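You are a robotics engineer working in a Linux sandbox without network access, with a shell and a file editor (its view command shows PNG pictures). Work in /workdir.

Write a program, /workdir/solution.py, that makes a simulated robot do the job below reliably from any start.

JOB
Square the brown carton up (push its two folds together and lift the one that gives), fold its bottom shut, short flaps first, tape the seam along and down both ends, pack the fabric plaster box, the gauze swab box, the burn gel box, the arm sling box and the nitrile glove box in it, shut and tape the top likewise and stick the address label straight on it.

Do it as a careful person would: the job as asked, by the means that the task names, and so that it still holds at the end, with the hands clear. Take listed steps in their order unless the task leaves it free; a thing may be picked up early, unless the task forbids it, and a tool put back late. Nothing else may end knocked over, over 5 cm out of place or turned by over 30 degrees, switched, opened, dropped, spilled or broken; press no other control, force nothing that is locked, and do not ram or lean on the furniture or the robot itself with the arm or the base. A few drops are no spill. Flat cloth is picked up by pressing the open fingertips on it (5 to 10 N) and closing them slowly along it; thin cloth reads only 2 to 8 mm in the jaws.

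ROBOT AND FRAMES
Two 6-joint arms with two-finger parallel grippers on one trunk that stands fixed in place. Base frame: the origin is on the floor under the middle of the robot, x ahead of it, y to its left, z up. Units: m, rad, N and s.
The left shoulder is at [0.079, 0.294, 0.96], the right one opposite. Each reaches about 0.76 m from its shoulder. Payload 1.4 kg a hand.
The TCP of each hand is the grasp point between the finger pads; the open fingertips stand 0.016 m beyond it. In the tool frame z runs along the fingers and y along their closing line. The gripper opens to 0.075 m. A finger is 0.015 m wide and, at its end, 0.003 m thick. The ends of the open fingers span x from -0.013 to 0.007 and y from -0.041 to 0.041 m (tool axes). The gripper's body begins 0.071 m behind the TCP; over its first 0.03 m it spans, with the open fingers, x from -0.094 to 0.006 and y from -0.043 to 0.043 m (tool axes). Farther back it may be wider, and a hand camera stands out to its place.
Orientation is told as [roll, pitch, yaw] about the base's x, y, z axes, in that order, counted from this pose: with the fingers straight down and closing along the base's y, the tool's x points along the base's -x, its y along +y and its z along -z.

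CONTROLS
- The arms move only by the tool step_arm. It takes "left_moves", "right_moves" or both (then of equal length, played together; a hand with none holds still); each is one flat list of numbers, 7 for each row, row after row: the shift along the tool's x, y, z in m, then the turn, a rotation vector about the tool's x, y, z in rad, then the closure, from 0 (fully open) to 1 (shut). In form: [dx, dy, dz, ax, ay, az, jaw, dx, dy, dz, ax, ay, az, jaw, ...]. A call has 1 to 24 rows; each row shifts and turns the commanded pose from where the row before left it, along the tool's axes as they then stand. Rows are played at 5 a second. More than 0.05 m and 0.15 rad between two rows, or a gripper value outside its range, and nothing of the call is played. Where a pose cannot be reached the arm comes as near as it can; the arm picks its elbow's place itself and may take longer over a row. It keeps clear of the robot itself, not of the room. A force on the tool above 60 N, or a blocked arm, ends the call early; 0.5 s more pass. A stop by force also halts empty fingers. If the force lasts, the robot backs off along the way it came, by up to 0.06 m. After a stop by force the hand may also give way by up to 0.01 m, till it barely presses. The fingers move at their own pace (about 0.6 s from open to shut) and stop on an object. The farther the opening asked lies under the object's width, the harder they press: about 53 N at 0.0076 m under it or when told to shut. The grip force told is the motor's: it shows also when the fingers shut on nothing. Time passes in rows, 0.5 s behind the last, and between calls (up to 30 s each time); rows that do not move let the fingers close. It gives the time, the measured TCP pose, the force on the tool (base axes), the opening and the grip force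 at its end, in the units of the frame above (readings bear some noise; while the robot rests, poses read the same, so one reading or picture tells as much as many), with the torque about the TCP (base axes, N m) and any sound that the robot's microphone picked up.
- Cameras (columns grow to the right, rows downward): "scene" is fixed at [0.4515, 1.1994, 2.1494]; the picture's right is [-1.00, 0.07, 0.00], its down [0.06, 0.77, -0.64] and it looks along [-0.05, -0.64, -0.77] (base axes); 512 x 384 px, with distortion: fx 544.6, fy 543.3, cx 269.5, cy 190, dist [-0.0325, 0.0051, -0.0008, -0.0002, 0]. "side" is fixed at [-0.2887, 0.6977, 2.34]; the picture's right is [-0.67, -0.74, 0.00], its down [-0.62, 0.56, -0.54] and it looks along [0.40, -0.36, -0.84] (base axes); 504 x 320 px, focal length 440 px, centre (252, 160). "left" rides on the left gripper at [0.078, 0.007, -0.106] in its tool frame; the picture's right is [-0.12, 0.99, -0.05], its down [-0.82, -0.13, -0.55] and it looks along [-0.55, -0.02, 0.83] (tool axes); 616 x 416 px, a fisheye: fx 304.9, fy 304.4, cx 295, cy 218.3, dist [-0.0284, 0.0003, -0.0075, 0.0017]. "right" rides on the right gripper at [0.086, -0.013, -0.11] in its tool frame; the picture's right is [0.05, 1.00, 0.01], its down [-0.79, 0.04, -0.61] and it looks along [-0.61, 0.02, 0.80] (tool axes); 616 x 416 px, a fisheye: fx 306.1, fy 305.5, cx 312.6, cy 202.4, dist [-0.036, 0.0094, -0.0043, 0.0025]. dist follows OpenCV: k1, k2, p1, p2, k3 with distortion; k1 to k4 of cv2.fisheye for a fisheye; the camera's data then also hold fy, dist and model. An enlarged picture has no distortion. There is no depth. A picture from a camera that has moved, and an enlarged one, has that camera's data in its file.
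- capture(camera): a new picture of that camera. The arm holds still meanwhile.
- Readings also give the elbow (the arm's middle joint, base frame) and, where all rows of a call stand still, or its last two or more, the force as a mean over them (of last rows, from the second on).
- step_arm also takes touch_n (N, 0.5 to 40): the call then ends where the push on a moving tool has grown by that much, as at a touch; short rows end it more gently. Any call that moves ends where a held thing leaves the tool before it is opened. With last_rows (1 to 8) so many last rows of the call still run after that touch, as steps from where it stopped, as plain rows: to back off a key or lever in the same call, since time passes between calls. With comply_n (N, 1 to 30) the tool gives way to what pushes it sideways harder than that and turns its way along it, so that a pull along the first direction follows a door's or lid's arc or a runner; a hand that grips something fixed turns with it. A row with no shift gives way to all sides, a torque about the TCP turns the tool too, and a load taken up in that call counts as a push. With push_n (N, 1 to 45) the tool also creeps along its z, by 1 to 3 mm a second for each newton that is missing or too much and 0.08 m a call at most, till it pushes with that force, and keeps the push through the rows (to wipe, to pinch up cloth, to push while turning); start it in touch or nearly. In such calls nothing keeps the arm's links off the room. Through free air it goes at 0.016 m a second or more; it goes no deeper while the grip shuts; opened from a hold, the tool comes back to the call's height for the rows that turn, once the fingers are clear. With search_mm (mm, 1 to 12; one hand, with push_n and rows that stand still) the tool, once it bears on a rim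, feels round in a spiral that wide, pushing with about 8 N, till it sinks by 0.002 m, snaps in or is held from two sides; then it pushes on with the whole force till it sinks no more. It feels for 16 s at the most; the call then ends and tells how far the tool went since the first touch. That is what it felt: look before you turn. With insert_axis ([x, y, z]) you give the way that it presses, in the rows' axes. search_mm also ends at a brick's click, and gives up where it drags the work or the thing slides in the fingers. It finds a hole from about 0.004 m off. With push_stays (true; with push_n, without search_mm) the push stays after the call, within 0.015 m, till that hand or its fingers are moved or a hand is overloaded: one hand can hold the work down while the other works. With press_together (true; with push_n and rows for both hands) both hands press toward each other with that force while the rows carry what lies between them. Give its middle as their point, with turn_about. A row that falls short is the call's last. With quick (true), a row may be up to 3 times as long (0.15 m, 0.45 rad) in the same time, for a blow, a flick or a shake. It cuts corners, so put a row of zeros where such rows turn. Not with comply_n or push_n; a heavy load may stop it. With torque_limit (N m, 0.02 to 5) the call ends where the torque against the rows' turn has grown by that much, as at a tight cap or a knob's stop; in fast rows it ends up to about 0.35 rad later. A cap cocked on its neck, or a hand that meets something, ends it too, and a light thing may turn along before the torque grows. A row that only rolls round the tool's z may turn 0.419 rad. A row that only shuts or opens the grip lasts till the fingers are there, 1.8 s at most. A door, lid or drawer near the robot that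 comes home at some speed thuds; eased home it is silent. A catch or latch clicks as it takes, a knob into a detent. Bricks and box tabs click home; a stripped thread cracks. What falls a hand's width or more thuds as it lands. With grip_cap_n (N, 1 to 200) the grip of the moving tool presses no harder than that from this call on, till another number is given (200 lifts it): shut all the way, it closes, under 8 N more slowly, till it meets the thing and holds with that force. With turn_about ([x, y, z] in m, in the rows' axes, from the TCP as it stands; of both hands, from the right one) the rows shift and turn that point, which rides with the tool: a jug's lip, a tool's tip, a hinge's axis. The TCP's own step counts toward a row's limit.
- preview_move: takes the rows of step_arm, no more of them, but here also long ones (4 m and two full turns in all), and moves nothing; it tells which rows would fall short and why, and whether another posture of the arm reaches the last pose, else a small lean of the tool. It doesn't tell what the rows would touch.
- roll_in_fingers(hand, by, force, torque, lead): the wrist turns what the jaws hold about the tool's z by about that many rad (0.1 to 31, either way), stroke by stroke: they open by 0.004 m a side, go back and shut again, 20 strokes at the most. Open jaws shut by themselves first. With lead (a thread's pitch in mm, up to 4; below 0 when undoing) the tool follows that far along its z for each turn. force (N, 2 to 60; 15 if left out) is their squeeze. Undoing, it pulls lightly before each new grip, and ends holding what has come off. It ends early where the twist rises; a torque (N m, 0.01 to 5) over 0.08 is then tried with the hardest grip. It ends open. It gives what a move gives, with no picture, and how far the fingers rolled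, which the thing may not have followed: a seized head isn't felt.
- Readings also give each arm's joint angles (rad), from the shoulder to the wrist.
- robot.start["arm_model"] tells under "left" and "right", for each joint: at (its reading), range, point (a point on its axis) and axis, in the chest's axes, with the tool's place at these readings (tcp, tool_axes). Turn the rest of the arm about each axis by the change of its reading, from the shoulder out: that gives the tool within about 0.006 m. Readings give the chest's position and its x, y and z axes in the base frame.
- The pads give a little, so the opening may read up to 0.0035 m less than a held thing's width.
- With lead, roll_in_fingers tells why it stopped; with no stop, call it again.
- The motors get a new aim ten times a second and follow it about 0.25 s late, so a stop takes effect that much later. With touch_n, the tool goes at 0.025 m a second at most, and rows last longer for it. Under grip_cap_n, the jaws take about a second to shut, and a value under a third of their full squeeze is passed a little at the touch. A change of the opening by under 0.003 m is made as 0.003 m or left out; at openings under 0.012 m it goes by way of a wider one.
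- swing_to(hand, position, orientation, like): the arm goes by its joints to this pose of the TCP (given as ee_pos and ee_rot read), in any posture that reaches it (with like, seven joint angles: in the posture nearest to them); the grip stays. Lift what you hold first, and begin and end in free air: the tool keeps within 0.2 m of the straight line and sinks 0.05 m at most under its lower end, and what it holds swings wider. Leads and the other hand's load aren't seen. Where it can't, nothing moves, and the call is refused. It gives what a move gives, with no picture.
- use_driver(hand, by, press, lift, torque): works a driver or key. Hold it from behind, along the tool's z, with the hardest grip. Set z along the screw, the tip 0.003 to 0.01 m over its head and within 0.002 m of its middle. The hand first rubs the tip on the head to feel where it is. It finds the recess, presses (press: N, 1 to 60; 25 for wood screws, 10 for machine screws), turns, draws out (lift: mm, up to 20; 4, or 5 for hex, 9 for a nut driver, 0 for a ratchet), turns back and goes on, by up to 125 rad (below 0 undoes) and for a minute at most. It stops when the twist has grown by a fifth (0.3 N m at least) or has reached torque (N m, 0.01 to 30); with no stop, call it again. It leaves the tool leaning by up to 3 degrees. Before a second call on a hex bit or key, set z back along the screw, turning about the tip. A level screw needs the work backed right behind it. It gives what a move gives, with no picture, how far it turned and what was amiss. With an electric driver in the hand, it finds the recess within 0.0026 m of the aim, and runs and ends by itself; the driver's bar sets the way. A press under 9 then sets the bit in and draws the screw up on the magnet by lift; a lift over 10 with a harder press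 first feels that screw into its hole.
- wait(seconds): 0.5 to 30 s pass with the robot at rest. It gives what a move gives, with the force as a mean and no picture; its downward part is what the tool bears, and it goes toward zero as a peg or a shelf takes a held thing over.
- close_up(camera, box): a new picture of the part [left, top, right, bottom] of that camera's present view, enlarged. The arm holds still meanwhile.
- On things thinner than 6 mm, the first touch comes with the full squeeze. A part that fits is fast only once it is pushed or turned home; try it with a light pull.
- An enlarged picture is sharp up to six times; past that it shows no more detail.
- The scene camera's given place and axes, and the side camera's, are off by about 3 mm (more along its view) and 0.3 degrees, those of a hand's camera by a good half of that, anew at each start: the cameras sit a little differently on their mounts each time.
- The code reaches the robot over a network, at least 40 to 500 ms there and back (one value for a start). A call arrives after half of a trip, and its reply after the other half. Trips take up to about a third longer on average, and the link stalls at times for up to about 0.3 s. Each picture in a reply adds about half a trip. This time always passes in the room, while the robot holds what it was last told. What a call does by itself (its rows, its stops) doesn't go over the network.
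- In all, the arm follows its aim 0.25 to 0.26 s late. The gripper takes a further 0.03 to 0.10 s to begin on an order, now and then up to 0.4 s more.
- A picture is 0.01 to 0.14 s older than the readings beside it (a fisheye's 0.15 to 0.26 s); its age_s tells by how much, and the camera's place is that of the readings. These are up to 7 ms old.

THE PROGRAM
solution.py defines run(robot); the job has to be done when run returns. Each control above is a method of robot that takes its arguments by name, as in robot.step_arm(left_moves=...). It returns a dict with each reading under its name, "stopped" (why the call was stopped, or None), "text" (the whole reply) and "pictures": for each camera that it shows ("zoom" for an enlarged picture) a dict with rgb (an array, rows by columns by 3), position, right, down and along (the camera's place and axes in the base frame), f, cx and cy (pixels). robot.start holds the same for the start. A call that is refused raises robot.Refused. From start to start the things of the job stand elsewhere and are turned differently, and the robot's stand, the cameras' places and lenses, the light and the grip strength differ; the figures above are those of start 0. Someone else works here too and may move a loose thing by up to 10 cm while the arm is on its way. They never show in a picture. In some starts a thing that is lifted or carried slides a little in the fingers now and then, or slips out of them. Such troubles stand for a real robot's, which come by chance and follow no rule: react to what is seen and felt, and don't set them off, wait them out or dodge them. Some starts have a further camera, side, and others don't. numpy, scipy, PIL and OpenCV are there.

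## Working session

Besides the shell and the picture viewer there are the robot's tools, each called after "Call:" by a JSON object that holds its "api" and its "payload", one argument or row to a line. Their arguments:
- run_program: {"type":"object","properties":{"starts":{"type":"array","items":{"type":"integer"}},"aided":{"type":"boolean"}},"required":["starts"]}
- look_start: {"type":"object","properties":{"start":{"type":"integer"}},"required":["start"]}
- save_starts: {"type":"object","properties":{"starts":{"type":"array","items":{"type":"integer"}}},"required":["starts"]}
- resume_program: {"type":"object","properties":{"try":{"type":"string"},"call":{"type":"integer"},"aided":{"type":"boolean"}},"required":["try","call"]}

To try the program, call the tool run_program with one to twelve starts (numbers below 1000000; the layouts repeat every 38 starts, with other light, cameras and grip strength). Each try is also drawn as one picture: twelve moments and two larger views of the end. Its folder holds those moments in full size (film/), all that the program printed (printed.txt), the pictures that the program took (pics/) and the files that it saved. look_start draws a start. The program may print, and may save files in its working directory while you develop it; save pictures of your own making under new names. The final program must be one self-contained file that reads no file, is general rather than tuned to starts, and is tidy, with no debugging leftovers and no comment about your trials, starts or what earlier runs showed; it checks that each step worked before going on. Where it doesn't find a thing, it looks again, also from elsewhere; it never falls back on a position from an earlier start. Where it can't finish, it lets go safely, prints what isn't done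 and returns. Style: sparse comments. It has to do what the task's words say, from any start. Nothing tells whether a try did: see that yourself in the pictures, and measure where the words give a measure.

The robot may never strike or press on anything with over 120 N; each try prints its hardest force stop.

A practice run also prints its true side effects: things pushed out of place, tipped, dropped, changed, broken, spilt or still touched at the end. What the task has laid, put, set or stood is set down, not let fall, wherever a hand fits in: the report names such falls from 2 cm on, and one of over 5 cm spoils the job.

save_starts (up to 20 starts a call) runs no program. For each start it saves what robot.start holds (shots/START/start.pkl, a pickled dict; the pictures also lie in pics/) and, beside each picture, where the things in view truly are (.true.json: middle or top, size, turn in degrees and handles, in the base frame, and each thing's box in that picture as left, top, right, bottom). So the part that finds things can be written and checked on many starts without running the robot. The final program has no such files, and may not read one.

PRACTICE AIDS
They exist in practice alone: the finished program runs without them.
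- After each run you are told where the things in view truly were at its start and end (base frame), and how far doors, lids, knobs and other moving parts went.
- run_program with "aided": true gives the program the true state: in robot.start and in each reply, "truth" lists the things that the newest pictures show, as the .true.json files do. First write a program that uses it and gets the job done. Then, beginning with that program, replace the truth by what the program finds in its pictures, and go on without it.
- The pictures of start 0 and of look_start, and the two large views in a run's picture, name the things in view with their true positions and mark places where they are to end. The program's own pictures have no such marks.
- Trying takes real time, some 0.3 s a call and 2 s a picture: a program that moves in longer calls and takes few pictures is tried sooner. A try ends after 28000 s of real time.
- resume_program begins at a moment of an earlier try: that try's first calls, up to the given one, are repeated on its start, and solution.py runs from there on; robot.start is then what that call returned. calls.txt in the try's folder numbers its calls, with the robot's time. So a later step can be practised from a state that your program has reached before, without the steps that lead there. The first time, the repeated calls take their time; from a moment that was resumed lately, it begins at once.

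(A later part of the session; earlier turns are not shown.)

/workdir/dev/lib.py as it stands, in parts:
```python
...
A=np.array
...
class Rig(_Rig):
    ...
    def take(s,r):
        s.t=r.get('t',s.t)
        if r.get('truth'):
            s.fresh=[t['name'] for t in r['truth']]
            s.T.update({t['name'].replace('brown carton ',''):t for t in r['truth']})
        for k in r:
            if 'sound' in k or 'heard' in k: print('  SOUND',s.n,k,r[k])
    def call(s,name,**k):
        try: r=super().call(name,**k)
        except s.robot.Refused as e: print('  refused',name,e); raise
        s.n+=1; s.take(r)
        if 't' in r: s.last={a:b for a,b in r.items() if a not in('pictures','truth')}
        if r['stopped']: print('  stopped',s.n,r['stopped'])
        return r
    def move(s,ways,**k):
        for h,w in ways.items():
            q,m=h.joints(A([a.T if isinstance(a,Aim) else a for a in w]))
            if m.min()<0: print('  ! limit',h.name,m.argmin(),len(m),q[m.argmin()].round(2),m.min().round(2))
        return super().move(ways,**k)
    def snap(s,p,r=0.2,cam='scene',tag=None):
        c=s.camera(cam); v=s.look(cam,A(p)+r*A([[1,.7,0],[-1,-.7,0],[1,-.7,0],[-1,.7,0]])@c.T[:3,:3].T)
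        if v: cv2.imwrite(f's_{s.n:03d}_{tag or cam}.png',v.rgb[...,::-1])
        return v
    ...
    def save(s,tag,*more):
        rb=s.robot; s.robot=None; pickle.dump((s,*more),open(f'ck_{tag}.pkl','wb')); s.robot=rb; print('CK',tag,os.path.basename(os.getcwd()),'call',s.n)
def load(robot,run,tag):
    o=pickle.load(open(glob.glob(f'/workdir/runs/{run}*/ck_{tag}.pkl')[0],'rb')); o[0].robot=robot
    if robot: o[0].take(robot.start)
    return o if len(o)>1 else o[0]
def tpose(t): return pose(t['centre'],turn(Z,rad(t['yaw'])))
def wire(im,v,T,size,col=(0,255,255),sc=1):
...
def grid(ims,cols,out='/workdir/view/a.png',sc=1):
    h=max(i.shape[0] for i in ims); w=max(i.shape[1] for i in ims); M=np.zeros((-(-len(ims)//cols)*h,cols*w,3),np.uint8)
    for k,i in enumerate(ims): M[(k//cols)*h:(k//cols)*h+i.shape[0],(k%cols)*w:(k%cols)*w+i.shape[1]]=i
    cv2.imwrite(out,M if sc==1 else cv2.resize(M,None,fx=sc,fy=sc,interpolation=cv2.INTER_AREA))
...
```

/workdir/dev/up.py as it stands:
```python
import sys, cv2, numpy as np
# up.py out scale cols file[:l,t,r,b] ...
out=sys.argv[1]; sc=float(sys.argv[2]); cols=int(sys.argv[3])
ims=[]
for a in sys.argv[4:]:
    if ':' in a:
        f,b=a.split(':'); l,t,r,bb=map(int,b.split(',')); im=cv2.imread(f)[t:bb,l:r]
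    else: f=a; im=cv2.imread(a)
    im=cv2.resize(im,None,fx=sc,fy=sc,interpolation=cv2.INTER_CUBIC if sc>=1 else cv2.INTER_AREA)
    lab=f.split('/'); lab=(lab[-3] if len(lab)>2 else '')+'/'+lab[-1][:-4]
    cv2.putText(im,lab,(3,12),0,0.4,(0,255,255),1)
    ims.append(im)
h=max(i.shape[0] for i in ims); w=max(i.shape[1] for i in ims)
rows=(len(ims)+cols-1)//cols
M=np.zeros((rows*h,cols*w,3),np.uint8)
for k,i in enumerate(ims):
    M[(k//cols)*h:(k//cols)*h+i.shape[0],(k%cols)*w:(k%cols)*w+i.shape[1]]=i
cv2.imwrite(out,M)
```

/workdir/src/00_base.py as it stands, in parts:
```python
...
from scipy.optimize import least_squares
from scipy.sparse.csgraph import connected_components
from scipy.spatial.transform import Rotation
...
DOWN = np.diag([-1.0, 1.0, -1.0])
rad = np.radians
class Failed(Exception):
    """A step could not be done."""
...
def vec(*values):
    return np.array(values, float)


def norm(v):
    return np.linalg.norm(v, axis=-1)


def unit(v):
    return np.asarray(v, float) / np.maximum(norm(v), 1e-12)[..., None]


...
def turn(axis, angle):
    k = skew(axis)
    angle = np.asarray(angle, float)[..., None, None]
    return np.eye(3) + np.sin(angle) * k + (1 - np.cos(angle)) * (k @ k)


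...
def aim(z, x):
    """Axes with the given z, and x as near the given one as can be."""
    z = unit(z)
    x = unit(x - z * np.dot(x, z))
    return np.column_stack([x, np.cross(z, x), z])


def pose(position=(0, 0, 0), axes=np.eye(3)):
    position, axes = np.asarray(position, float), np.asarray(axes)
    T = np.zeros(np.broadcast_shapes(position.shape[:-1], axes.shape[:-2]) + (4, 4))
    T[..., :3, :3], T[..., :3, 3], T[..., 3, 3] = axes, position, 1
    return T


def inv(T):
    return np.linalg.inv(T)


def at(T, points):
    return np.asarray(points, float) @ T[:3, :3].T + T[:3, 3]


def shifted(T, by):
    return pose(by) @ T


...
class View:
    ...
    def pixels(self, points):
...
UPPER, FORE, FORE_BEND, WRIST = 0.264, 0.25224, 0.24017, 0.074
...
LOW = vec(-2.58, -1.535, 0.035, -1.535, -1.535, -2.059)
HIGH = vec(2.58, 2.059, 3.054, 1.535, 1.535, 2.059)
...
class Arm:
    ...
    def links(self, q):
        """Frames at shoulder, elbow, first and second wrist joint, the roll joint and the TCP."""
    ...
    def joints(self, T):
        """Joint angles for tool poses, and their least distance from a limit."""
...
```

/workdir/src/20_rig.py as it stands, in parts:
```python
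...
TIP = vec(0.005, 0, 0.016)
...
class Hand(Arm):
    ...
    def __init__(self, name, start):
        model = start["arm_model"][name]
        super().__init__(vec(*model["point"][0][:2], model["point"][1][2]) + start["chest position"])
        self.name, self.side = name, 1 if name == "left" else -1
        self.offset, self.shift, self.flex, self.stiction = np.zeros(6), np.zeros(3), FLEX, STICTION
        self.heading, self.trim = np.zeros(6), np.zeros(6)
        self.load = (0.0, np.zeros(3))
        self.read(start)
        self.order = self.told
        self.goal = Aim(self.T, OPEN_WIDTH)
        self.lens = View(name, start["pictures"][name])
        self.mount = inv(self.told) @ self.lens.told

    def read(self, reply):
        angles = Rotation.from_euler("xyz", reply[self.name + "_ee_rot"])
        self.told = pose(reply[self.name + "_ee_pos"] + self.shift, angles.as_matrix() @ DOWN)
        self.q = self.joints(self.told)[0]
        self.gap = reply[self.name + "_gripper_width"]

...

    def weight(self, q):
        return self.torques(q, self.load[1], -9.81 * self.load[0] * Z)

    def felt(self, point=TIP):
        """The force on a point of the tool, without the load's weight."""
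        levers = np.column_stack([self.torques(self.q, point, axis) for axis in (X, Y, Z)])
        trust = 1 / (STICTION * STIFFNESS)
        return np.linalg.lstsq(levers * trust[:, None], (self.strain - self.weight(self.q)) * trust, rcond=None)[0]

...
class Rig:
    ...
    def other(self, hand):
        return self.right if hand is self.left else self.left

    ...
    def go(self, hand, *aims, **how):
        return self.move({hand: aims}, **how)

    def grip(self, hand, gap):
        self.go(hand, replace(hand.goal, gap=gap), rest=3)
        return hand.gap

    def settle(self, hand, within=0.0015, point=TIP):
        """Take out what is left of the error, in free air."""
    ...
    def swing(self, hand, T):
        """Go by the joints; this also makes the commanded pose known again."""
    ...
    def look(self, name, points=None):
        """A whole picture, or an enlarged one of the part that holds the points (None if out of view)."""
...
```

```bash
cd /workdir && cat > src/10_space.py <<'EOF'


# ---------------------------------------------------------------- clearance

@dataclass
class Block:
    """A box-shaped obstacle; a contact that is meant is allowed for by slack."""
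    T: np.ndarray
    size: np.ndarray
    slack: float = 0.0

    def distance(self, points):
        d = np.abs((points - self.T[:3, 3]) @ self.T[:3, :3]) - np.asarray(self.size) / 2
        return norm(np.maximum(d, 0)) + np.minimum(d.max(axis=-1), 0) + self.slack

    @property
    def corners(self):
        return at(self.T, np.array(list(product((-0.5, 0.5), repeat=3))) * self.size)


@dataclass
class Cluster:
    """An obstacle made of balls, each as x, y, z and radius."""
    balls: np.ndarray

    def distance(self, points):
        return (cdist(points.reshape(-1, 3), self.balls[:, :3]) - self.balls[:, 3]).min(axis=1).reshape(points.shape[:-1])


def string(start, end, radius, count):
    return np.linspace(vec(*start, radius), vec(*end, radius), count)


def placed(T, balls):
    centres = balls[:, :3] @ T[..., :3, :3].mT + T[..., None, :3, 3]
    return np.concatenate([centres, np.broadcast_to(balls[:, 3:], centres.shape[:-1] + (1,))], axis=-1)


# z, thickness and the x of the back edge
FINGER = ((0.0145, 0.003, -0.008), (0.009, 0.004, -0.012), (0.003, 0.005, -0.016), (-0.004, 0.006, -0.021),
          (-0.012, 0.008, -0.026), (-0.021, 0.011, -0.032), (-0.032, 0.014, -0.042), (-0.045, 0.019, -0.063),
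          (-0.06, 0.025, -0.098))
PALM = np.vstack([string((-0.088, y, -0.083), (-0.005, y, -0.083), 0.015, 5) for y in (-0.033, 0, 0.033)]
                 + [string((-0.044, 0, -0.11), (-0.044, 0, -0.18), 0.036, 3),
                    string((0.005, 0, -0.128), (0.065, 0, -0.122), 0.012, 4), [(0.087, 0, -0.118, 0.026)]])
LIMBS = (string((0, 0, 0.09), (0, 0, UPPER), 0.048, 4), string((-0.055, 0, 0.05), (-0.06, 0, 0.245), 0.042, 5),
         np.vstack([string((-0.04, 0, WRIST), (-0.075, 0, WRIST), 0.036, 2), [(-0.055, 0, 0.03, 0.036)]]))


def tool_balls(gap):
    return np.vstack([string((back + thick / 2, side * (gap + thick) / 2, z),
                             (0.007 - thick / 2, side * (gap + thick) / 2, z), thick / 2, 4)
                      for z, thick, back in FINGER for side in (-1, 1)] + [PALM])


def clearance(balls, obstacles, enough=0.05):
    """Least distance between each set of balls and the obstacles."""
    least = np.full(balls.shape[:-2], enough)
    for obstacle in obstacles:
        least = np.minimum(least, (obstacle.distance(balls[..., :3]) - balls[..., 3]).min(axis=-1))
    return least


def eased(blocks, slack):
    return [replace(block, slack=slack) for block in blocks]
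EOF
sed -i 's/^from scipy.sparse.csgraph import connected_components/from scipy.sparse.csgraph import connected_components, dijkstra\nfrom scipy.spatial.distance import cdist/' src/00_base.py
python3 - <<'EOF'
s=open('/workdir/src/20_rig.py').read()
s=s.replace("""        self.load = (0.0, np.zeros(3))
""","""        self.load, self.held = (0.0, np.zeros(3)), np.zeros((0, 4))
""")
s=s.replace("""    def weight(self, q):""","""    def balls(self, q, gap=None):
        shoulder, elbow, pitch, _, _, tcp = self.links(q)
        tool = np.vstack([tool_balls(self.gap if gap is None else gap), self.held])
        return np.concatenate([placed(T, part) for T, part in zip((tcp, shoulder, elbow, pitch), (tool, *LIMBS))], axis=-2)

    def obstacle(self, T=None, gap=None):
        balls = self.balls(self.true_q if T is None else self.joints(T)[0], gap)
        return Cluster(balls[(balls[:, 3] > 0.009) | (np.arange(len(balls)) % 3 == 0)])

    def weight(self, q):""")
open('/workdir/src/20_rig.py','w').write(s)
EOF
cat > src/40_plan.py <<'EOF'


# ---------------------------------------------------------------- planning

TRUNK = [Block(pose((-0.07, 0, 0.86)), (0.42, 0.9, 0.09)), Block(pose((-0.07, 0, 0.45)), (0.36, 0.36, 0.8))]


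def all_axes(steepest=1.75, step=0.22):
    """Tool axes spread evenly over the directions from straight down to a little above level."""
    out = []
    for tilt in np.arange(0, steepest, step):
        for bearing in np.linspace(0, 2 * np.pi, max(1, round(2 * np.pi * np.sin(tilt) / step)), endpoint=False):
            lean = turn(turn(Z, bearing) @ Y, -tilt) @ DOWN
            out += list(lean @ turn(Z, np.arange(20) * np.pi / 10))
    return np.array(out)


ANY_AXES = all_axes()


def touching(place, axes, point=TIP):
    """Tool poses that bring a point of the tool to a place."""
    return pose(place, axes) @ pose(-np.asarray(point))


def unease(hand, T, obstacles, gap, room=0.015):
    """Cost of tool poses for being near joint limits or obstacles; over 100 where they cannot be taken."""
    q, margin = hand.joints(T)
    cost = np.where(margin > 0.05, 0.03 / np.maximum(margin, 0.05) ** 1.5 + 0.05 * norm(q[:, 4:]) ** 2, 1e4)
    usable = np.flatnonzero(cost < 100)
    if len(usable):
        clear = clearance(hand.balls(q[usable], gap), obstacles, room)
        cost[usable] += 4 * (1 - clear / room) ** 2 + 100 * (clear < 0)
    return cost


def best_way(hand, stations, gap, liking=0.0, room=0.015, steady=3.0):
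    """One pose from each station's (poses, obstacles), turning little between them. Returns the poses and their cost."""
    total, trail, last = None, [], None
    for T, obstacles in stations:
        cost = unease(hand, T, obstacles, gap, room) + liking
        keep = np.argsort(cost)[:400]
        T, cost = T[keep], cost[keep]
        if last is None:
            total, back = cost, None
        else:
            turning = cdist(T[:, :3, :3].reshape(-1, 9), last[:, :3, :3].reshape(-1, 9)) / np.sqrt(2)
            through = total + steady * turning * (1 + 3 * turning)
            total, back = cost + through.min(axis=1), through.argmin(axis=1)
        trail.append((T, back))
        last = T
    k, way = total.argmin(), []
    for T, back in trail[::-1]:
        way.append(T[k])
        k = None if back is None else back[k]
    return way[::-1], total.min()


def route(hand, start, end, obstacles, gap, room=0.02):
    """Joint angles along a free way from start to end, or None."""
    weights = vec(0.45, 0.4, 0.35, 0.25, 0.2, 0.1)
    at_ends = np.minimum(clearance(hand.balls(np.array([start, end]), gap), obstacles) - 0.002, room)

    def free(q):
        needed = np.minimum((at_ends + 0.12 * cdist(q * weights, [start * weights, end * weights])).min(axis=1), room)
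        return clearance(hand.balls(q, gap), obstacles) >= needed

    def line(a, b):
        return np.linspace(a, b, int(norm((b - a) * weights) / 0.012) + 2)

    if free(line(start, end)).all():
        return line(start, end)
    random = np.random.default_rng(0)
    backed = [hand.joints(shifted(T, up * Z) @ pose((0, 0, -back))) for T in hand.tool([start, end])
              for up, back in product((0, 0.03, 0.07, 0.14), (0, 0.03, 0.07, 0.12))]
    for count, spread in ((150, 0.3), (500, 0.55)):
        nodes = start + random.uniform(-0.15, 1.15, (count, 1)).clip(0, 1) * (end - start)
        nodes += random.normal(0, spread, (count, 6)) * random.uniform(0.2, 1, (count, 1))
        nodes = np.vstack([nodes.clip(LOW + 0.1, HIGH - 0.1)] + [q for q, margin in backed if margin > 0.05])
        nodes = np.vstack([start, end, nodes[free(nodes) & (norm(hand.joints(hand.tool(nodes))[0] - nodes) < 1e-3)]])
        length = cdist(nodes * weights, nodes * weights) + 0.01
        checked = set()
        for _ in range(2 * count):
            far, before = dijkstra(length, indices=1, return_predecessors=True)
            if np.isinf(far[0]):
                break
            path = [0]
            while path[-1] != 1:
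                path.append(before[path[-1]])
            for a, b in zip(path, path[1:]):
                if (a, b) not in checked and not free(line(nodes[a], nodes[b])).all():
                    length[a, b] = length[b, a] = 0
                    break
                checked.add((a, b))
            else:
                return np.vstack([line(nodes[a], nodes[b]) for a, b in zip(path, path[1:])])
    return None


def travel(rig, hand, T, obstacles, gap=None, speed=0.22):
    """Take a hand through free air to a pose."""
    if gap is not None and abs(gap - hand.goal.gap) > 0.002:
        rig.grip(hand, gap)
    obstacles = [*obstacles, *TRUNK, rig.other(hand).obstacle()]
    start = np.clip(hand.joints(hand.goal.T)[0], LOW, HIGH)
    way = route(hand, start, hand.joints(T)[0], obstacles, None)
    if way is None:
        raise Failed("the %s arm finds no free way" % hand.name)
    hand.trim = np.zeros(6)
    if rig.go(hand, *hand.tool(way[:0:-3][::-1]), speed=speed, spin=0.7):
        raise Failed("the %s arm met something on its way" % hand.name)
EOF
cat > src/45_things.py <<'EOF'


# ---------------------------------------------------------------- the things

CARD = 0.003
LENGTH, WIDTH, FLAP = 0.22, 0.15, 0.076
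LONG_PIVOT, SHORT_PIVOT = 0.0505, 0.047
WALLS = ("front", "right", "back", "left")
BOTTOM, TOP = -1, 1


@dataclass
class Carton:
    """x runs from the left wall to the right one, y to the front wall, z to the top; shear is 90 degrees when square."""
    T: np.ndarray
    shear: float = np.pi / 2
    folds: dict = field(default_factory=dict)

    def wall(self, name):
        """A frame in the wall's middle with y outward and z to the top, and the wall's length."""
        slant = WIDTH * vec(np.cos(self.shear), -np.sin(self.shear), 0)
        corners = vec(-LENGTH / 2, WIDTH / 2, 0) + np.array([0 * X, LENGTH * X, LENGTH * X + slant, slant, 0 * X])
        a, b = corners[WALLS.index(name):][:2]
        return self.T @ pose((a + b) / 2, aim(Z, b - a)) @ pose((0, 0.002, 0)), norm(b - a)

    def flap(self, name, end, fold=None):
        """A frame in the middle of the flap's crease with y out of its outer face and z to its free edge."""
        T, length = self.wall(name)
        fold = self.folds.get((name, end), 0) if fold is None else fold
        pivot = LONG_PIVOT if length > 0.2 else SHORT_PIVOT
        return T @ pose((0, 0, end * pivot), np.diag([end, 1, end]) @ turn(X, fold)), length - 0.006

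    def folded(self, end, **folds):
        return replace(self, folds={**self.folds, **{(name, end): fold for name, fold in folds.items()}})

    def panels(self):
        out = {}
        for name in WALLS:
            T, length = self.wall(name)
            out[name] = Block(T, vec(length, CARD, 2 * (LONG_PIVOT if length > 0.2 else SHORT_PIVOT)))
            for end in (BOTTOM, TOP):
                T, length = self.flap(name, end)
                out[name, end] = Block(T @ pose((0, 0, FLAP / 2)), vec(length, CARD, FLAP))
        return out

    def blocks(self, *touched, slack=0.012):
        return [replace(block, slack=slack * (key in touched)) for key, block in self.panels().items()]
EOF
cat >> dev/lib.py <<'EOF'
BOXN=['fabric plaster box','gauze swab box','burn gel box','arm sling box','nitrile glove box']
def true_carton(b,look=True):
    P={}
    if look:
        for cam in b.fixed:
            b.look(cam); P.update({n:t for n,t in b.T.items() if t['name'] in b.fresh})
    else: P={n:t for n,t in b.T.items() if t['name'] in b.fresh}
    sh=[t['now'] if n[0]!='b' else 180-t['now'] for n,t in P.items() if n.endswith('wall')]
    c=Carton(np.eye(4),rad(sh[0]) if sh else np.pi/2); a=[];w=[]
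    for n,t in b.T.items():
        if n.endswith('flap'): c.folds[n.split()[0],TOP if 'top' in n else BOTTOM]=rad(t['now'])
    for n,t in P.items():
        if n=='brown carton': a.append(c.wall('front')[0][:3,3]); w.append(t['centre'])
        elif n.endswith('wall'): a.append(c.wall(n.split()[0])[0][:3,3]); w.append(t['centre'])
        elif n.endswith('flap'):
            F=c.flap(n.split()[0],TOP if 'top' in n else BOTTOM)[0]; a+=[F[:3,3],at(F,(0,0,FLAP/2))]; w+=[t['pivot'],t['centre']]
    a,w=A(a),A(w); Rm,e=Rotation.align_vectors(w-w.mean(0),a-a.mean(0)); Rm=Rm.as_matrix()
    c.T=pose(w.mean(0)-Rm@a.mean(0),Rm)
    if e/np.sqrt(len(a))>0.002: print('  true_carton resid',e/np.sqrt(len(a)),len(a))
    return c
def true_room(b,zt,skip=()):
    out=[Block(pose((0.75,0,zt-0.05)),(1.0,2,0.1))]
    for n in BOXN+['red tape gun','label feeder']:
        if n in b.T and n not in skip: out.append(Block(tpose(b.T[n]),A(b.T[n]['size'])))
    if 'carton leaflet' in b.T:
        t=b.T['carton leaflet']; out.append(Block(tpose(t),A(t['size'])*(1,.5,1)))
    return out
def folds(c): return 'sh=%d '%np.degrees(c.shear)+' '.join('%s%s=%d'%(n[0],'bt'[e>0],np.degrees(a)) for (n,e),a in sorted(c.folds.items(),key=lambda k:k[0][::-1]))
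EOF
cat > dev/t.py <<'EOF'
import sys; sys.path.insert(0,'/workdir/dev')
from lib import *
b=load(None,'019','rel'); c=true_carton(b,False); print(c.T,folds(c),len(ANY_AXES),b.T.keys())
for n,t in b.T.items():
    if t['name'] in b.fresh and n.endswith('flap'): print(n,at(inv(c.T),t['pivot'])*1000,at(inv(c.T),t['centre'])*1000,at(inv(c.T),t['handles'])*1000)
L,R=b.hands; room=true_room(b,0.747)
t0=time.time()
st=[]
for a in range(0,151,15):
    k=c.folded(BOTTOM,right=rad(a)); F=k.flap('right',BOTTOM)[0]
    st.append((touching(at(F,(0,0.004,0.05)),ANY_AXES),room+TRUNK+k.blocks(('right',BOTTOM))))
w,cost=best_way(R,st,0); print(cost,time.time()-t0)
for T,s in zip(w,st): print(T[:3,2],R.joints(T),clearance(R.balls(R.joints(T)[0],0),s[1]))
t0=time.time(); r=route(R,R.true_q,R.joints(shifted(w[0],-0.02*Y))[0],room+TRUNK+c.blocks()+[L.obstacle()],0); print(len(r),time.time()-t0)
EOF
python3 dev/t.py
```

```text
[[ 0.14   0.001  0.99   0.476]
 [-0.99  -0.     0.14   0.064]
 [ 0.    -1.     0.001  0.825]
 [ 0.     0.     0.     1.   ]] sh=88 bb=0 fb=0 lb=0 rb=0 bt=0 ft=0 lt=0 rt=0 2820 dict_keys(['brown carton', 'fabric plaster box', 'inside', 'gauze swab box', 'burn gel box', 'arm sling box', 'nitrile glove box', 'address label', 'right bottom flap', 'back bottom flap', 'red tape gun', 'back wall', 'label feeder', 'left bottom flap', 'left wall', 'left top flap', 'front bottom flap', 'front top flap', 'back top flap', 'right wall', 'right top flap'])
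right bottom flap [113.354   0.014 -46.98 ] [113.967  -0.034 -85.446] [[ 112.864   23.929 -114.61 ]]
back bottom flap [  3.781 -77.025 -50.553] [  3.404 -77.073 -88.878] [[  39.644  -77.099 -118.25 ]]
left bottom flap [-109.809   -0.056  -46.687] [-110.187   -0.104  -85.013] [[-109.295  -24.141 -114.397]]
left top flap [-109.642    0.062   47.217] [-110.395    0.109   84.692] [[-110.149    0.147  114.957]]
right top flap [113.522   0.132  46.924] [113.899   0.181  85.25 ] [[114.005   0.218 114.524]]Traceback (most recent call last):
  File "/workdir/dev/t.py", line 12, in <module>
    w,cost=best_way(R,st,0); print(cost,time.time()-t0)
           ~~~~~~~~^^^^^^^^
  File "/workdir/src/40_plan.py", line 41, in best_way
    cost = unease(hand, T, obstacles, gap, room) + liking
           ~~~~~~^^^^^^^^^^^^^^^^^^^^^^^^^^^^^^^
  File "/workdir/src/40_plan.py", line 32, in unease
    clear = clearance(hand.balls(q[usable], gap), obstacles, room)
                      ~~~~~~~~~~^^^^^^^^^^^^^^^^
  File "/workdir/src/20_rig.py", line 55, in balls
    tool = np.vstack([tool_balls(self.gap if gap is None else gap), self.held])
                                                                    ^^^^^^^^^
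AttributeError: 'Hand' object has no attribute 'held'
```

```bash
cd /workdir && python3 - <<'EOF'
s=open('/workdir/dev/lib.py').read()
s=s.replace("    if robot: o[0].take(robot.start)\n","    if robot: o[0].take(robot.start)\n    for h in o[0].hands: h.__dict__.setdefault('held',np.zeros((0,4)))\n")
open('/workdir/dev/lib.py','w').write(s)
EOF
python3 dev/t.py | tail -14
```

```text
right top flap [113.522   0.132  46.924] [113.899   0.181  85.25 ] [[114.005   0.218 114.524]]
10.282448183419492 1.8374528884887695
[ 0.863  0.222 -0.454] (array([ 0.991,  0.593,  2.586, -1.005,  0.644, -1.555]), np.float64(0.4680246564119672)) 0.00793388608857373
[ 0.863  0.222 -0.454] (array([ 1.019,  0.6  ,  2.541, -0.954,  0.667, -1.535]), np.float64(0.5131279484728055)) 0.00817242980346716
[ 0.863  0.222 -0.454] (array([ 1.035,  0.612,  2.488, -0.907,  0.68 , -1.523]), np.float64(0.5357921419247418)) 0.008257759435845766
[ 0.863  0.222 -0.454] (array([ 1.039,  0.629,  2.432, -0.865,  0.684, -1.52 ]), np.float64(0.5389679143528139)) 0.009500214208839418
[ 0.863  0.222 -0.454] (array([ 1.033,  0.648,  2.376, -0.832,  0.679, -1.525]), np.float64(0.5340546624843183)) 0.010916944383509089
[ 0.944  0.216 -0.248] (array([ 1.046,  0.891,  2.325, -1.285,  0.788, -1.714]), np.float64(0.24950648042566836)) 0.013240149060425328
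[ 0.944  0.216 -0.248] (array([ 1.022,  0.901,  2.282, -1.26 ,  0.766, -1.726]), np.float64(0.2747805666182923)) 0.013499667490043537
[ 0.944  0.216 -0.248] (array([ 0.992,  0.91 ,  2.247, -1.245,  0.738, -1.74 ]), np.float64(0.2903700013537922)) 0.009149889018197833
[ 0.944  0.216 -0.248] (array([ 0.959,  0.918,  2.224, -1.239,  0.706, -1.754]), np.float64(0.29632222910304606)) 0.009143538541627905
[ 0.944  0.216 -0.248] (array([ 0.923,  0.924,  2.212, -1.242,  0.673, -1.769]), np.float64(0.2897725129589299)) 0.009317433279343132
[ 0.944  0.216 -0.248] (array([ 0.887,  0.927,  2.214, -1.255,  0.638, -1.784]), np.float64(0.2754943348822638)) 0.009554906865652853
78 11.505457878112793
```

```bash
cd /workdir && python3 - <<'EOF'
s=open('/workdir/src/10_space.py').read()
s=s.replace('''def tool_balls(gap):
    return np.vstack([string((back + thick / 2, side * (gap + thick) / 2, z),
                             (0.007 - thick / 2, side * (gap + thick) / 2, z), thick / 2, 4)
                      for z, thick, back in FINGER for side in (-1, 1)] + [PALM])
''','''def tool_balls(gap):
    finger = FINGER + (0, gap / 2, 0, 0)
    return np.vstack([finger, finger * (1, -1, 1, 1), PALM])
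''')
s=s.replace('''FINGER = ((0.0145, 0.003, -0.008), (0.009, 0.004, -0.012), (0.003, 0.005, -0.016), (-0.004, 0.006, -0.021),
          (-0.012, 0.008, -0.026), (-0.021, 0.011, -0.032), (-0.032, 0.014, -0.042), (-0.045, 0.019, -0.063),
          (-0.06, 0.025, -0.098))
''','''SECTIONS = ((0.0145, 0.003, -0.008), (0.009, 0.004, -0.012), (0.003, 0.005, -0.016), (-0.004, 0.006, -0.021),
            (-0.012, 0.008, -0.026), (-0.021, 0.011, -0.032), (-0.032, 0.014, -0.042), (-0.045, 0.019, -0.063),
            (-0.06, 0.025, -0.098))
FINGER = np.vstack([string((back + t / 2, t / 2, z), (0.007 - t / 2, t / 2, z), t / 2, 4) for z, t, back in SECTIONS])
''')
s=s.replace('''    least = np.full(balls.shape[:-2], enough)
    for obstacle in obstacles:
        least = np.minimum(least, (obstacle.distance(balls[..., :3]) - balls[..., 3]).min(axis=-1))
    return least
''','''    least = np.full(len(balls), enough)
    leaders = np.arange(balls.shape[1]) // 6 * 6
    reach = np.maximum.reduceat(norm(balls[..., :3] - balls[:, leaders, :3]) + balls[..., 3], leaders[::6], axis=1)
    for obstacle in obstacles:
        near = obstacle.distance(balls[:, ::6, :3]) - reach < least[:, None]
        if near.any():
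            sets, which = np.nonzero(near[:, leaders // 6])
            np.minimum.at(least, sets, obstacle.distance(balls[sets, which, :3]) - balls[sets, which, 3])
    return least
''')
open('/workdir/src/10_space.py','w').write(s)
s=open('/workdir/src/00_base.py').read()
s=s.replace("    return np.linalg.norm(v, axis=-1)","    return np.sqrt(np.einsum(\"...i,...i\", v, v))")
open('/workdir/src/00_base.py','w').write(s)
s=open('/workdir/src/40_plan.py').read()
s=s.replace('''def unease(''','''def pinches(places, closing, step=0.12):
    """Tool poses at the places that close along a direction."""
    axes = aim(closing, vec(0.31, 0.47, 0.83))[:, [1, 2, 0]] @ turn(Y, np.arange(0, 2 * np.pi, step))
    axes = np.vstack([axes, axes @ turn(Z, np.pi)])
    return pose(np.reshape(places, (-1, 1, 3)), axes).reshape(-1, 4, 4)


def unease(''')
open('/workdir/src/40_plan.py','w').write(s)
EOF
sed -i 's/^for T,s in zip.*$//' dev/t.py; python3 dev/t.py | tail -2
cat > solution.py <<'EOF'
import sys; sys.path.insert(0,'/workdir/dev')
from lib import *
def run(robot):
    b=rig=load(robot,'019','rel'); np.set_printoptions(precision=1); L,R=rig.hands
    c=true_carton(b); room=true_room(b,0.747)
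    F=c.flap('left',BOTTOM)[0]
    (T,),cost=best_way(L,[(pinches(at(F,[(x,0,0.062) for x in(-.04,-.02,0,.02,.04)]),F[:3,1]),room+TRUNK+c.blocks())],0.03); print(cost,T[:3,2])
    travel(b,L,T@pose((0,0,-0.04)),room+c.blocks(),0.03); b.go(L,T,speed=0.05); b.settle(L); print(b.grip(L,0))
    st=[]; angs=list(range(-15,151,15))
    for a in angs:
        k=c.folded(BOTTOM,right=rad(max(a,0))); F=k.flap('right',BOTTOM,rad(a))[0]
        st.append((touching(at(F,(0,0.005,0.05)),ANY_AXES),room+TRUNK+k.blocks(('right',BOTTOM))+[L.obstacle()]))
    w,cost=best_way(R,st,0); print(cost)
    travel(b,R,w[0],room+c.blocks(),0); b.save('f',w)
    def now():
        n='right bottom flap'
        for cam in('side','scene','right'):
            if 'brown carton '+n not in b.fresh: b.look(cam)
        return round(b.t),b.T[n]['now']
    for th,t in((45,0),(90,0),(90,0),(90,10),(90,30),(120,0),(120,10),(150,0),(150,10)):
        k=angs.index(th)
        b.go(R,*w[:k+1],speed=0.1); a=now(); f=R.felt()
        if t: b.call('wait',seconds=t)
        a2=now()
        b.go(R,*w[k::-1],speed=0.1); print(th,t,a,a2,now(),b.T['left wall']['now'],f)
    for k in range(3): b.call('wait',seconds=30); print(now())
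    b.snap(c.T[:3,3],0.25)
EOF
```

```text
10.282448183419492 0.6832544803619385
78 5.121730089187622
```

Call:
{"api": "resume_program", "payload": {
  "try": "019_start8",
  "call": 113,
  "aided": true
}}

```text
start 8: the program ran to its end; ended at 425 s after 35 calls; force stops 0; side effects: rc carton left bottom is still touched; picture: runs/022_start8/film.png
truly, at the start (base frame, m): brown carton middle [0.467, 0.027, 0.748], turned -87.0 degrees; fabric plaster box middle [0.605, -0.509, 0.759], turned 144.0 degrees; brown carton inside top [0.423, 0.025, 0.825], turned -87.0 degrees; gauze swab box middle [0.694, -0.484, 0.765], turned -92.0 degrees; burn gel box middle [0.388, 0.255, 0.761], turned 44.0 degrees; arm sling box middle [0.472, 0.371, 0.761], turned 14.0 degrees; nitrile glove box middle [0.511, 0.288, 0.762], turned -165.0 degrees; address label middle [0.616, 0.325, 0.822], turned -79.0 degrees; brown carton right bottom flap middle [0.391, -0.162, 0.751], turned to -0.0 degrees (shut 90.0, open 0.0); brown carton back bottom flap middle [0.385, -0.127, 0.758], turned to 0.0 degrees (shut 90.0, open 0.0); red tape gun middle [0.604, -0.306, 0.776], turned 36.0 degrees; brown carton back wall middle [0.474, -0.123, 0.758], turned to 178.0 degrees (shut 90.0, open 0.0)
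truly, at the end (base frame, m): brown carton middle [0.509, 0.082, 0.749], turned -80.0 degrees; fabric plaster box middle [0.605, -0.509, 0.759], turned 144.0 degrees; brown carton inside top [0.464, 0.074, 0.825], turned -80.0 degrees; gauze swab box middle [0.694, -0.484, 0.765], turned -92.0 degrees; burn gel box middle [0.386, 0.258, 0.761], turned 48.0 degrees; arm sling box middle [0.472, 0.371, 0.761], turned 14.0 degrees; nitrile glove box middle [0.511, 0.29, 0.762], turned -166.0 degrees; address label middle [0.616, 0.325, 0.822], turned -79.0 degrees; brown carton left bottom flap middle [0.406, 0.175, 0.825], turned to -0.7 degrees (shut 90.0, open 0.0); brown carton right bottom flap middle [0.444, -0.045, 0.825], turned to 0.3 degrees (shut 90.0, open 0.0); brown carton left wall middle [0.49, 0.189, 0.826], turned to 87.8 degrees (shut 90.0, open 0.0); brown carton front bottom flap middle [0.422, 0.067, 0.749], turned to 1.3 degrees (shut 90.0, open 0.0); brown carton back bottom flap middle [0.421, 0.061, 0.902], turned to -0.0 degrees (shut 90.0, open 0.0); brown carton right wall middle [0.528, -0.031, 0.826], turned to 87.8 degrees (shut 90.0, open 0.0); brown carton back wall middle [0.508, 0.076, 0.903], turned to 92.2 degrees (shut 90.0, open 0.0); brown carton left top flap middle [0.574, 0.204, 0.827], turned to -0.0 degrees (shut 90.0, open 0.0)
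truly, parts that move: brown carton right bottom flap turns from 90 (shut) to 0 (open) degrees: -0 at the start, -0 to 15.1 on the way, 0.3 at the end; brown carton back bottom flap turns from 90 (shut) to 0 (open) degrees: 0 at the start, 0 to 0 on the way, -0 at the end; brown carton back wall turns from 90 (shut) to 0 (open) degrees: 178 at the start, 91.4 to 178 on the way, 92.2 at the end; brown carton right wall turns from 90 (shut) to 0 (open) degrees: 88.6 at the start, 78.6 to 88.6 on the way, 87.8 at the end; brown carton right top flap turns from 90 (shut) to 0 (open) degrees: -0 at the start, -0 to -0 on the way, -0 at the end; brown carton left wall turns from 90 (shut) to 0 (open) degrees: 88.6 at the start, 78.6 to 88.6 on the way, 87.8 at the end; brown carton left top flap turns from 90 (shut) to 0 (open) degrees: -0 at the start, -0 to -0 on the way, -0 at the end; brown carton left bottom flap turns from 90 (shut) to 0 (open) degrees: -0 at the start, -1.6 to 3.4 on the way, -0.7 at the end
1.8643440828527433 [ 0.9  0.1 -0.3]
0.0024
11.268747446910972
CK f 022_start8 call 122
45 0 (216, 13.5) (216, 13.5) (218, 1.4) 87.9 [ 0.8 -2.5  0.4]
90 0 (220, 15.1) (220, 15.1) (223, 2.9) 87.6 [-9.8 -5.2 -5.8]
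90 0 (226, 2.9) (226, 2.9) (229, 2.9) 87.6 [-11.7  -2.8  -6.3]
90 10 (232, 2.9) (243, 2.9) (246, 2.9) 87.7 [-11.7  -3.   -6.5]
90 30 (249, 2.9) (279, 2.9) (282, 2.9) 87.7 [-10.9  -2.6  -6.4]
120 0 (286, 2.9) (286, 2.9) (289, 2.9) 87.7 [-10.4  -2.1  -5.1]
120 10 (292, 2.9) (303, 2.9) (306, 2.9) 87.7 [-10.1  -2.3  -5.5]
150 0 (310, 0.5) (310, 0.5) (314, 0.5) 87.8 [-9.  -1.2 -3.9]
150 10 (318, 0.1) (328, 0.1) (332, 0.2) 87.8 [-9.5 -1.7 -4.5]
(363, 0.2)
(394, 0.3)
(425, 0.3)
```

```bash
cd /workdir && cat > solution.py <<'EOF'
import sys; sys.path.insert(0,'/workdir/dev')
from lib import *
def run(robot):
    b,w=load(robot,'022','f'); np.set_printoptions(precision=1); L,R=b.hands
    def pr(t):
        c=true_carton(b); F=c.flap('right',BOTTOM)[0]; print(t,folds(c),'c',c.T[:3,3]*1000,'tip',at(inv(F),at(R.T,TIP))*1000,R.felt(),L.felt(),at(inv(c.flap('left',BOTTOM)[0]),L.T[:3,3])*1000); return c
    c=pr('s'); b.snap(c.T[:3,3],0.25); b.snap(at(R.T,TIP),0.1,'right')
    for k in range(1,6):
        n=c.flap('right',BOTTOM,rad(15*k-15))[0][:3,1]; f=min(k-1,2)*1.2
        b.move({R:[Aim(w[k],0,-f*n)],L:[replace(L.goal,push=f*n)]},speed=0.05); pr(k)
    b.snap(c.T[:3,3],0.25); b.snap(at(R.T,TIP),0.1,'right')
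EOF
```

```text
(no output)
```

Call:
{"api": "resume_program", "payload": {
  "try": "022_start8",
  "call": 122,
  "aided": true
}}

```text
start 8: the program ran to its end; ended at 228 s after 21 calls; force stops 0; side effects: rc carton left bottom is still touched; rc carton right bottom is still touched; picture: runs/023_start8/film.png
truly, at the start (base frame, m): brown carton middle [0.467, 0.027, 0.748], turned -87.0 degrees; fabric plaster box middle [0.605, -0.509, 0.759], turned 144.0 degrees; brown carton inside top [0.423, 0.025, 0.825], turned -87.0 degrees; gauze swab box middle [0.694, -0.484, 0.765], turned -92.0 degrees; burn gel box middle [0.388, 0.255, 0.761], turned 44.0 degrees; arm sling box middle [0.472, 0.371, 0.761], turned 14.0 degrees; nitrile glove box middle [0.511, 0.288, 0.762], turned -165.0 degrees; address label middle [0.616, 0.325, 0.822], turned -79.0 degrees; brown carton right bottom flap middle [0.391, -0.162, 0.751], turned to -0.0 degrees (shut 90.0, open 0.0); brown carton back bottom flap middle [0.385, -0.127, 0.758], turned to 0.0 degrees (shut 90.0, open 0.0); red tape gun middle [0.604, -0.306, 0.776], turned 36.0 degrees; brown carton back wall middle [0.474, -0.123, 0.758], turned to 178.0 degrees (shut 90.0, open 0.0)
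truly, at the end (base frame, m): brown carton middle [0.506, 0.085, 0.749], turned -81.0 degrees; fabric plaster box middle [0.605, -0.509, 0.759], turned 144.0 degrees; brown carton inside top [0.461, 0.078, 0.825], turned -81.0 degrees; gauze swab box middle [0.694, -0.484, 0.765], turned -92.0 degrees; burn gel box middle [0.386, 0.258, 0.761], turned 48.0 degrees; arm sling box middle [0.472, 0.371, 0.761], turned 14.0 degrees; nitrile glove box middle [0.511, 0.29, 0.762], turned -166.0 degrees; address label middle [0.616, 0.325, 0.822], turned -79.0 degrees; brown carton right bottom flap middle [0.441, -0.025, 0.825], turned to 26.6 degrees (shut 90.0, open 0.0); brown carton left bottom flap middle [0.405, 0.178, 0.825], turned to 1.2 degrees (shut 90.0, open 0.0); brown carton right wall middle [0.523, -0.029, 0.826], turned to 87.3 degrees (shut 90.0, open 0.0); brown carton back bottom flap middle [0.417, 0.064, 0.901], turned to -0.0 degrees (shut 90.0, open 0.0); brown carton front bottom flap middle [0.419, 0.071, 0.748], turned to 0.9 degrees (shut 90.0, open 0.0); brown carton left wall middle [0.488, 0.192, 0.826], turned to 87.3 degrees (shut 90.0, open 0.0); brown carton back wall middle [0.505, 0.078, 0.903], turned to 92.7 degrees (shut 90.0, open 0.0); brown carton right top flap middle [0.607, -0.016, 0.827], turned to -0.0 degrees (shut 90.0, open 0.0)
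truly, parts that move: brown carton right bottom flap turns from 90 (shut) to 0 (open) degrees: -0 at the start, -0 to 26.7 on the way, 26.6 at the end; brown carton back bottom flap turns from 90 (shut) to 0 (open) degrees: 0 at the start, 0 to 0 on the way, -0 at the end; brown carton back wall turns from 90 (shut) to 0 (open) degrees: 178 at the start, 91.4 to 178 on the way, 92.7 at the end; brown carton right wall turns from 90 (shut) to 0 (open) degrees: 88.6 at the start, 78.6 to 88.6 on the way, 87.3 at the end; brown carton right top flap turns from 90 (shut) to 0 (open) degrees: -0 at the start, -0 to -0 on the way, -0 at the end; brown carton left wall turns from 90 (shut) to 0 (open) degrees: 88.6 at the start, 78.6 to 88.6 on the way, 87.3 at the end; brown carton left top flap turns from 90 (shut) to 0 (open) degrees: -0 at the start, -0 to -0 on the way, -0 at the end; brown carton left bottom flap turns from 90 (shut) to 0 (open) degrees: -0 at the start, -0 to 3.4 on the way, 1.2 at the end
s sh=88 bb=0 fb=0 lb=2 rb=0 bt=0 ft=0 lt=0 rt=0 c [498.   65.7 825.8] tip [-0.9 22.3 62.4] [-0.3 -0.2  0.1] [ 0.6 -0.2 -0.5] [-1.1 -3.2 90.4]
1 sh=88 bb=0 fb=0 lb=2 rb=3 bt=0 ft=0 lt=0 rt=0 c [498.   65.7 825.8] tip [ 1.1 17.7 65.8] [ 1.  -0.3 -0. ] [ 0.6 -0.2 -0.6] [-1.2 -3.3 90.2]
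2 sh=88 bb=0 fb=0 lb=2 rb=10 bt=0 ft=0 lt=0 rt=0 c [498.4  67.9 825.8] tip [ 0.9 16.5 63.7] [ 0.5 -2.  -0.2] [ 0.9  1.2 -0.6] [-1.3 -4.  91.5]
3 sh=87 bb=0 fb=0 lb=3 rb=16 bt=0 ft=0 lt=0 rt=0 c [498.9  73.4 825.8] tip [ 1.2 15.6 62.4] [-0.3 -3.1 -0.2] [ 2.3  2.8 -0.7] [-1.3 -3.5 91.9]
4 sh=87 bb=0 fb=0 lb=2 rb=21 bt=0 ft=0 lt=0 rt=0 c [501.2  78.8 825.9] tip [ 0.8 14.9 62.1] [-0.3 -3.  -0.3] [ 3.6  3.  -0.9] [-1.1 -3.2 91.4]
5 sh=87 bb=0 fb=0 lb=1 rb=26 bt=0 ft=0 lt=0 rt=0 c [505.   84.9 826. ] tip [ 0.8 14.3 60.9] [ 0.9 -2.7 -0.9] [ 3.2  2.8 -0. ] [-0.6 -3.2 91.4]
```

```bash
cd /workdir && python3 dev/up.py view/a.png 0.65 4 runs/023_start8/s_*.png
```

```text
(no output)
```

View /workdir/view/a.png

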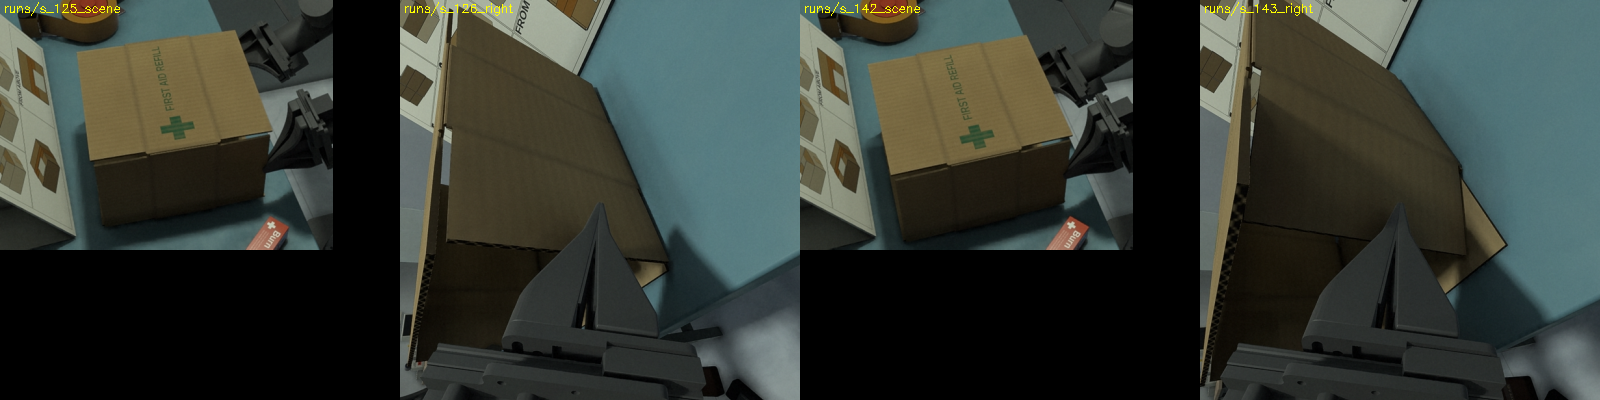

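```bash
cd /workdir && cat >> dev/lib.py <<'EOF'
def draw_balls(v,balls,gam=0.55):
    im=(255*(v.rgb[...,::-1]/255.)**gam).astype(np.uint8); m=np.zeros(im.shape[:2],np.uint8)
    for p in balls:
        d=(p[:3]-v.T[:3,3])@v.T[:3,2]
        if d>0.03: cv2.circle(m,tuple((v.pixels(p[:3])*8).astype(int)),int(8*v.f[0]*p[3]/d),1,-1,8,3)
    cv2.drawContours(im,cv2.findContours(m,cv2.RETR_EXTERNAL,1)[0],-1,(0,255,255),1); return im
EOF
cat > solution.py <<'EOF'
import sys; sys.path.insert(0,'/workdir/dev')
from lib import *
def run(robot):
    b=load(robot,'011','cal'); np.set_printoptions(precision=1); L,R=b.hands
    cam=b.fixed['scene'].T; ims=[]
    p=vec(0.40,0.15,0.93); d=unit(p-cam[:3,3])
    z=unit(np.cross(d,np.cross(vec(1,0,-0.6),d)))
    for roll,gap in((0,0),(0,0.075),(np.pi/2,0.0),(np.pi/2,0.075),(-np.pi/2,0)):
        Rm=aim(z,np.cross(d,z)); Rm=Rm@turn(Z,np.pi*(Rm[2,0]>0)+roll); T=pose(p,Rm); print(L.joints(T))
        b.swing(L,T); b.grip(L,gap); v=b.snap(at(L.T,(-0.02,0,-0.11)),0.17); ims.append(draw_balls(v,L.balls(L.true_q)))
    v=b.snap(vec(.25,.25,1.1),0.35); ims.append(draw_balls(v,L.balls(L.true_q)))
    grid(ims,3)
EOF
```

```text
(no output)
```

Call:
{"api": "resume_program", "payload": {
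  "try": "011_start8",
  "call": 66,
  "aided": true
}}

```text
start 8: the program ran to its end; ended at 95 s after 16 calls; force stops 0; side effects: none; picture: runs/024_start8/film.png
truly, at the start (base frame, m): brown carton middle [0.467, 0.027, 0.748], turned -87.0 degrees; fabric plaster box middle [0.605, -0.509, 0.759], turned 144.0 degrees; brown carton inside top [0.423, 0.025, 0.825], turned -87.0 degrees; gauze swab box middle [0.694, -0.484, 0.765], turned -92.0 degrees; burn gel box middle [0.388, 0.255, 0.761], turned 44.0 degrees; arm sling box middle [0.472, 0.371, 0.761], turned 14.0 degrees; nitrile glove box middle [0.511, 0.288, 0.762], turned -165.0 degrees; address label middle [0.616, 0.325, 0.822], turned -79.0 degrees; brown carton right bottom flap middle [0.391, -0.162, 0.751], turned to -0.0 degrees (shut 90.0, open 0.0); brown carton back bottom flap middle [0.385, -0.127, 0.758], turned to 0.0 degrees (shut 90.0, open 0.0); red tape gun middle [0.604, -0.306, 0.776], turned 36.0 degrees; brown carton back wall middle [0.474, -0.123, 0.758], turned to 178.0 degrees (shut 90.0, open 0.0)
truly, at the end (base frame, m): brown carton middle [0.467, 0.027, 0.748], turned -87.0 degrees; fabric plaster box middle [0.605, -0.509, 0.759], turned 144.0 degrees; brown carton inside top [0.423, 0.025, 0.825], turned -87.0 degrees; gauze swab box middle [0.694, -0.484, 0.765], turned -92.0 degrees; burn gel box middle [0.388, 0.255, 0.761], turned 44.0 degrees; arm sling box middle [0.472, 0.371, 0.761], turned 14.0 degrees; nitrile glove box middle [0.511, 0.288, 0.762], turned -165.0 degrees; address label middle [0.616, 0.325, 0.822], turned -79.0 degrees; brown carton left bottom flap middle [0.381, 0.058, 0.755], turned to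 0.0 degrees (shut 90.0, open 0.0); brown carton left wall middle [0.465, 0.062, 0.755], turned to 2.0 degrees (shut 90.0, open 0.0); brown carton front bottom flap middle [0.378, 0.023, 0.748], turned to 0.0 degrees (shut 90.0, open 0.0); brown carton left top flap middle [0.55, 0.066, 0.755], turned to 0.0 degrees (shut 90.0, open 0.0); brown carton front top flap middle [0.556, 0.031, 0.748], turned to 0.0 degrees (shut 90.0, open 0.0); brown carton back bottom flap middle [0.385, -0.127, 0.758], turned to 0.0 degrees (shut 90.0, open 0.0); brown carton back wall middle [0.474, -0.123, 0.758], turned to 178.0 degrees (shut 90.0, open 0.0); label feeder middle [0.65, 0.331, 0.784], turned -79.0 degrees
truly, parts that move: brown carton right bottom flap turns from 90 (shut) to 0 (open) degrees: -0 at the start, -0 to -0 on the way, -0 at the end; brown carton back bottom flap turns from 90 (shut) to 0 (open) degrees: 0 at the start, 0 to 0 on the way, 0 at the end; brown carton back wall turns from 90 (shut) to 0 (open) degrees: 178 at the start, 178 to 178 on the way, 178 at the end; brown carton left bottom flap turns from 90 (shut) to 0 (open) degrees: 0 at the start, 0 to 0 on the way, 0 at the end; brown carton left wall turns from 90 (shut) to 0 (open) degrees: 2 at the start, 2 to 2 on the way, 2 at the end; brown carton front bottom flap turns from 90 (shut) to 0 (open) degrees: 0 at the start, 0 to 0 on the way, 0 at the end; brown carton left top flap turns from 90 (shut) to 0 (open) degrees: 0 at the start, 0 to 0 on the way, 0 at the end; brown carton front top flap turns from 90 (shut) to 0 (open) degrees: 0 at the start, 0 to 0 on the way, 0 at the end
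(array([-0.7,  0.2,  2.4, -0.5, -0.9,  0.5]), np.float64(0.6525928716563159))
(array([-0.7,  0.2,  2.4, -0.5, -0.9,  0.5]), np.float64(0.6525928716563159))
(array([-0.8,  0.3,  2.5, -0.8, -0.9,  2. ]), np.float64(0.014414005282946007))
(array([-0.8,  0.3,  2.5, -0.8, -0.9,  2. ]), np.float64(0.014414005282946007))
(array([-0.6,  0. ,  2.6, -0.6, -0.7, -1. ]), np.float64(0.470146763887489))
```

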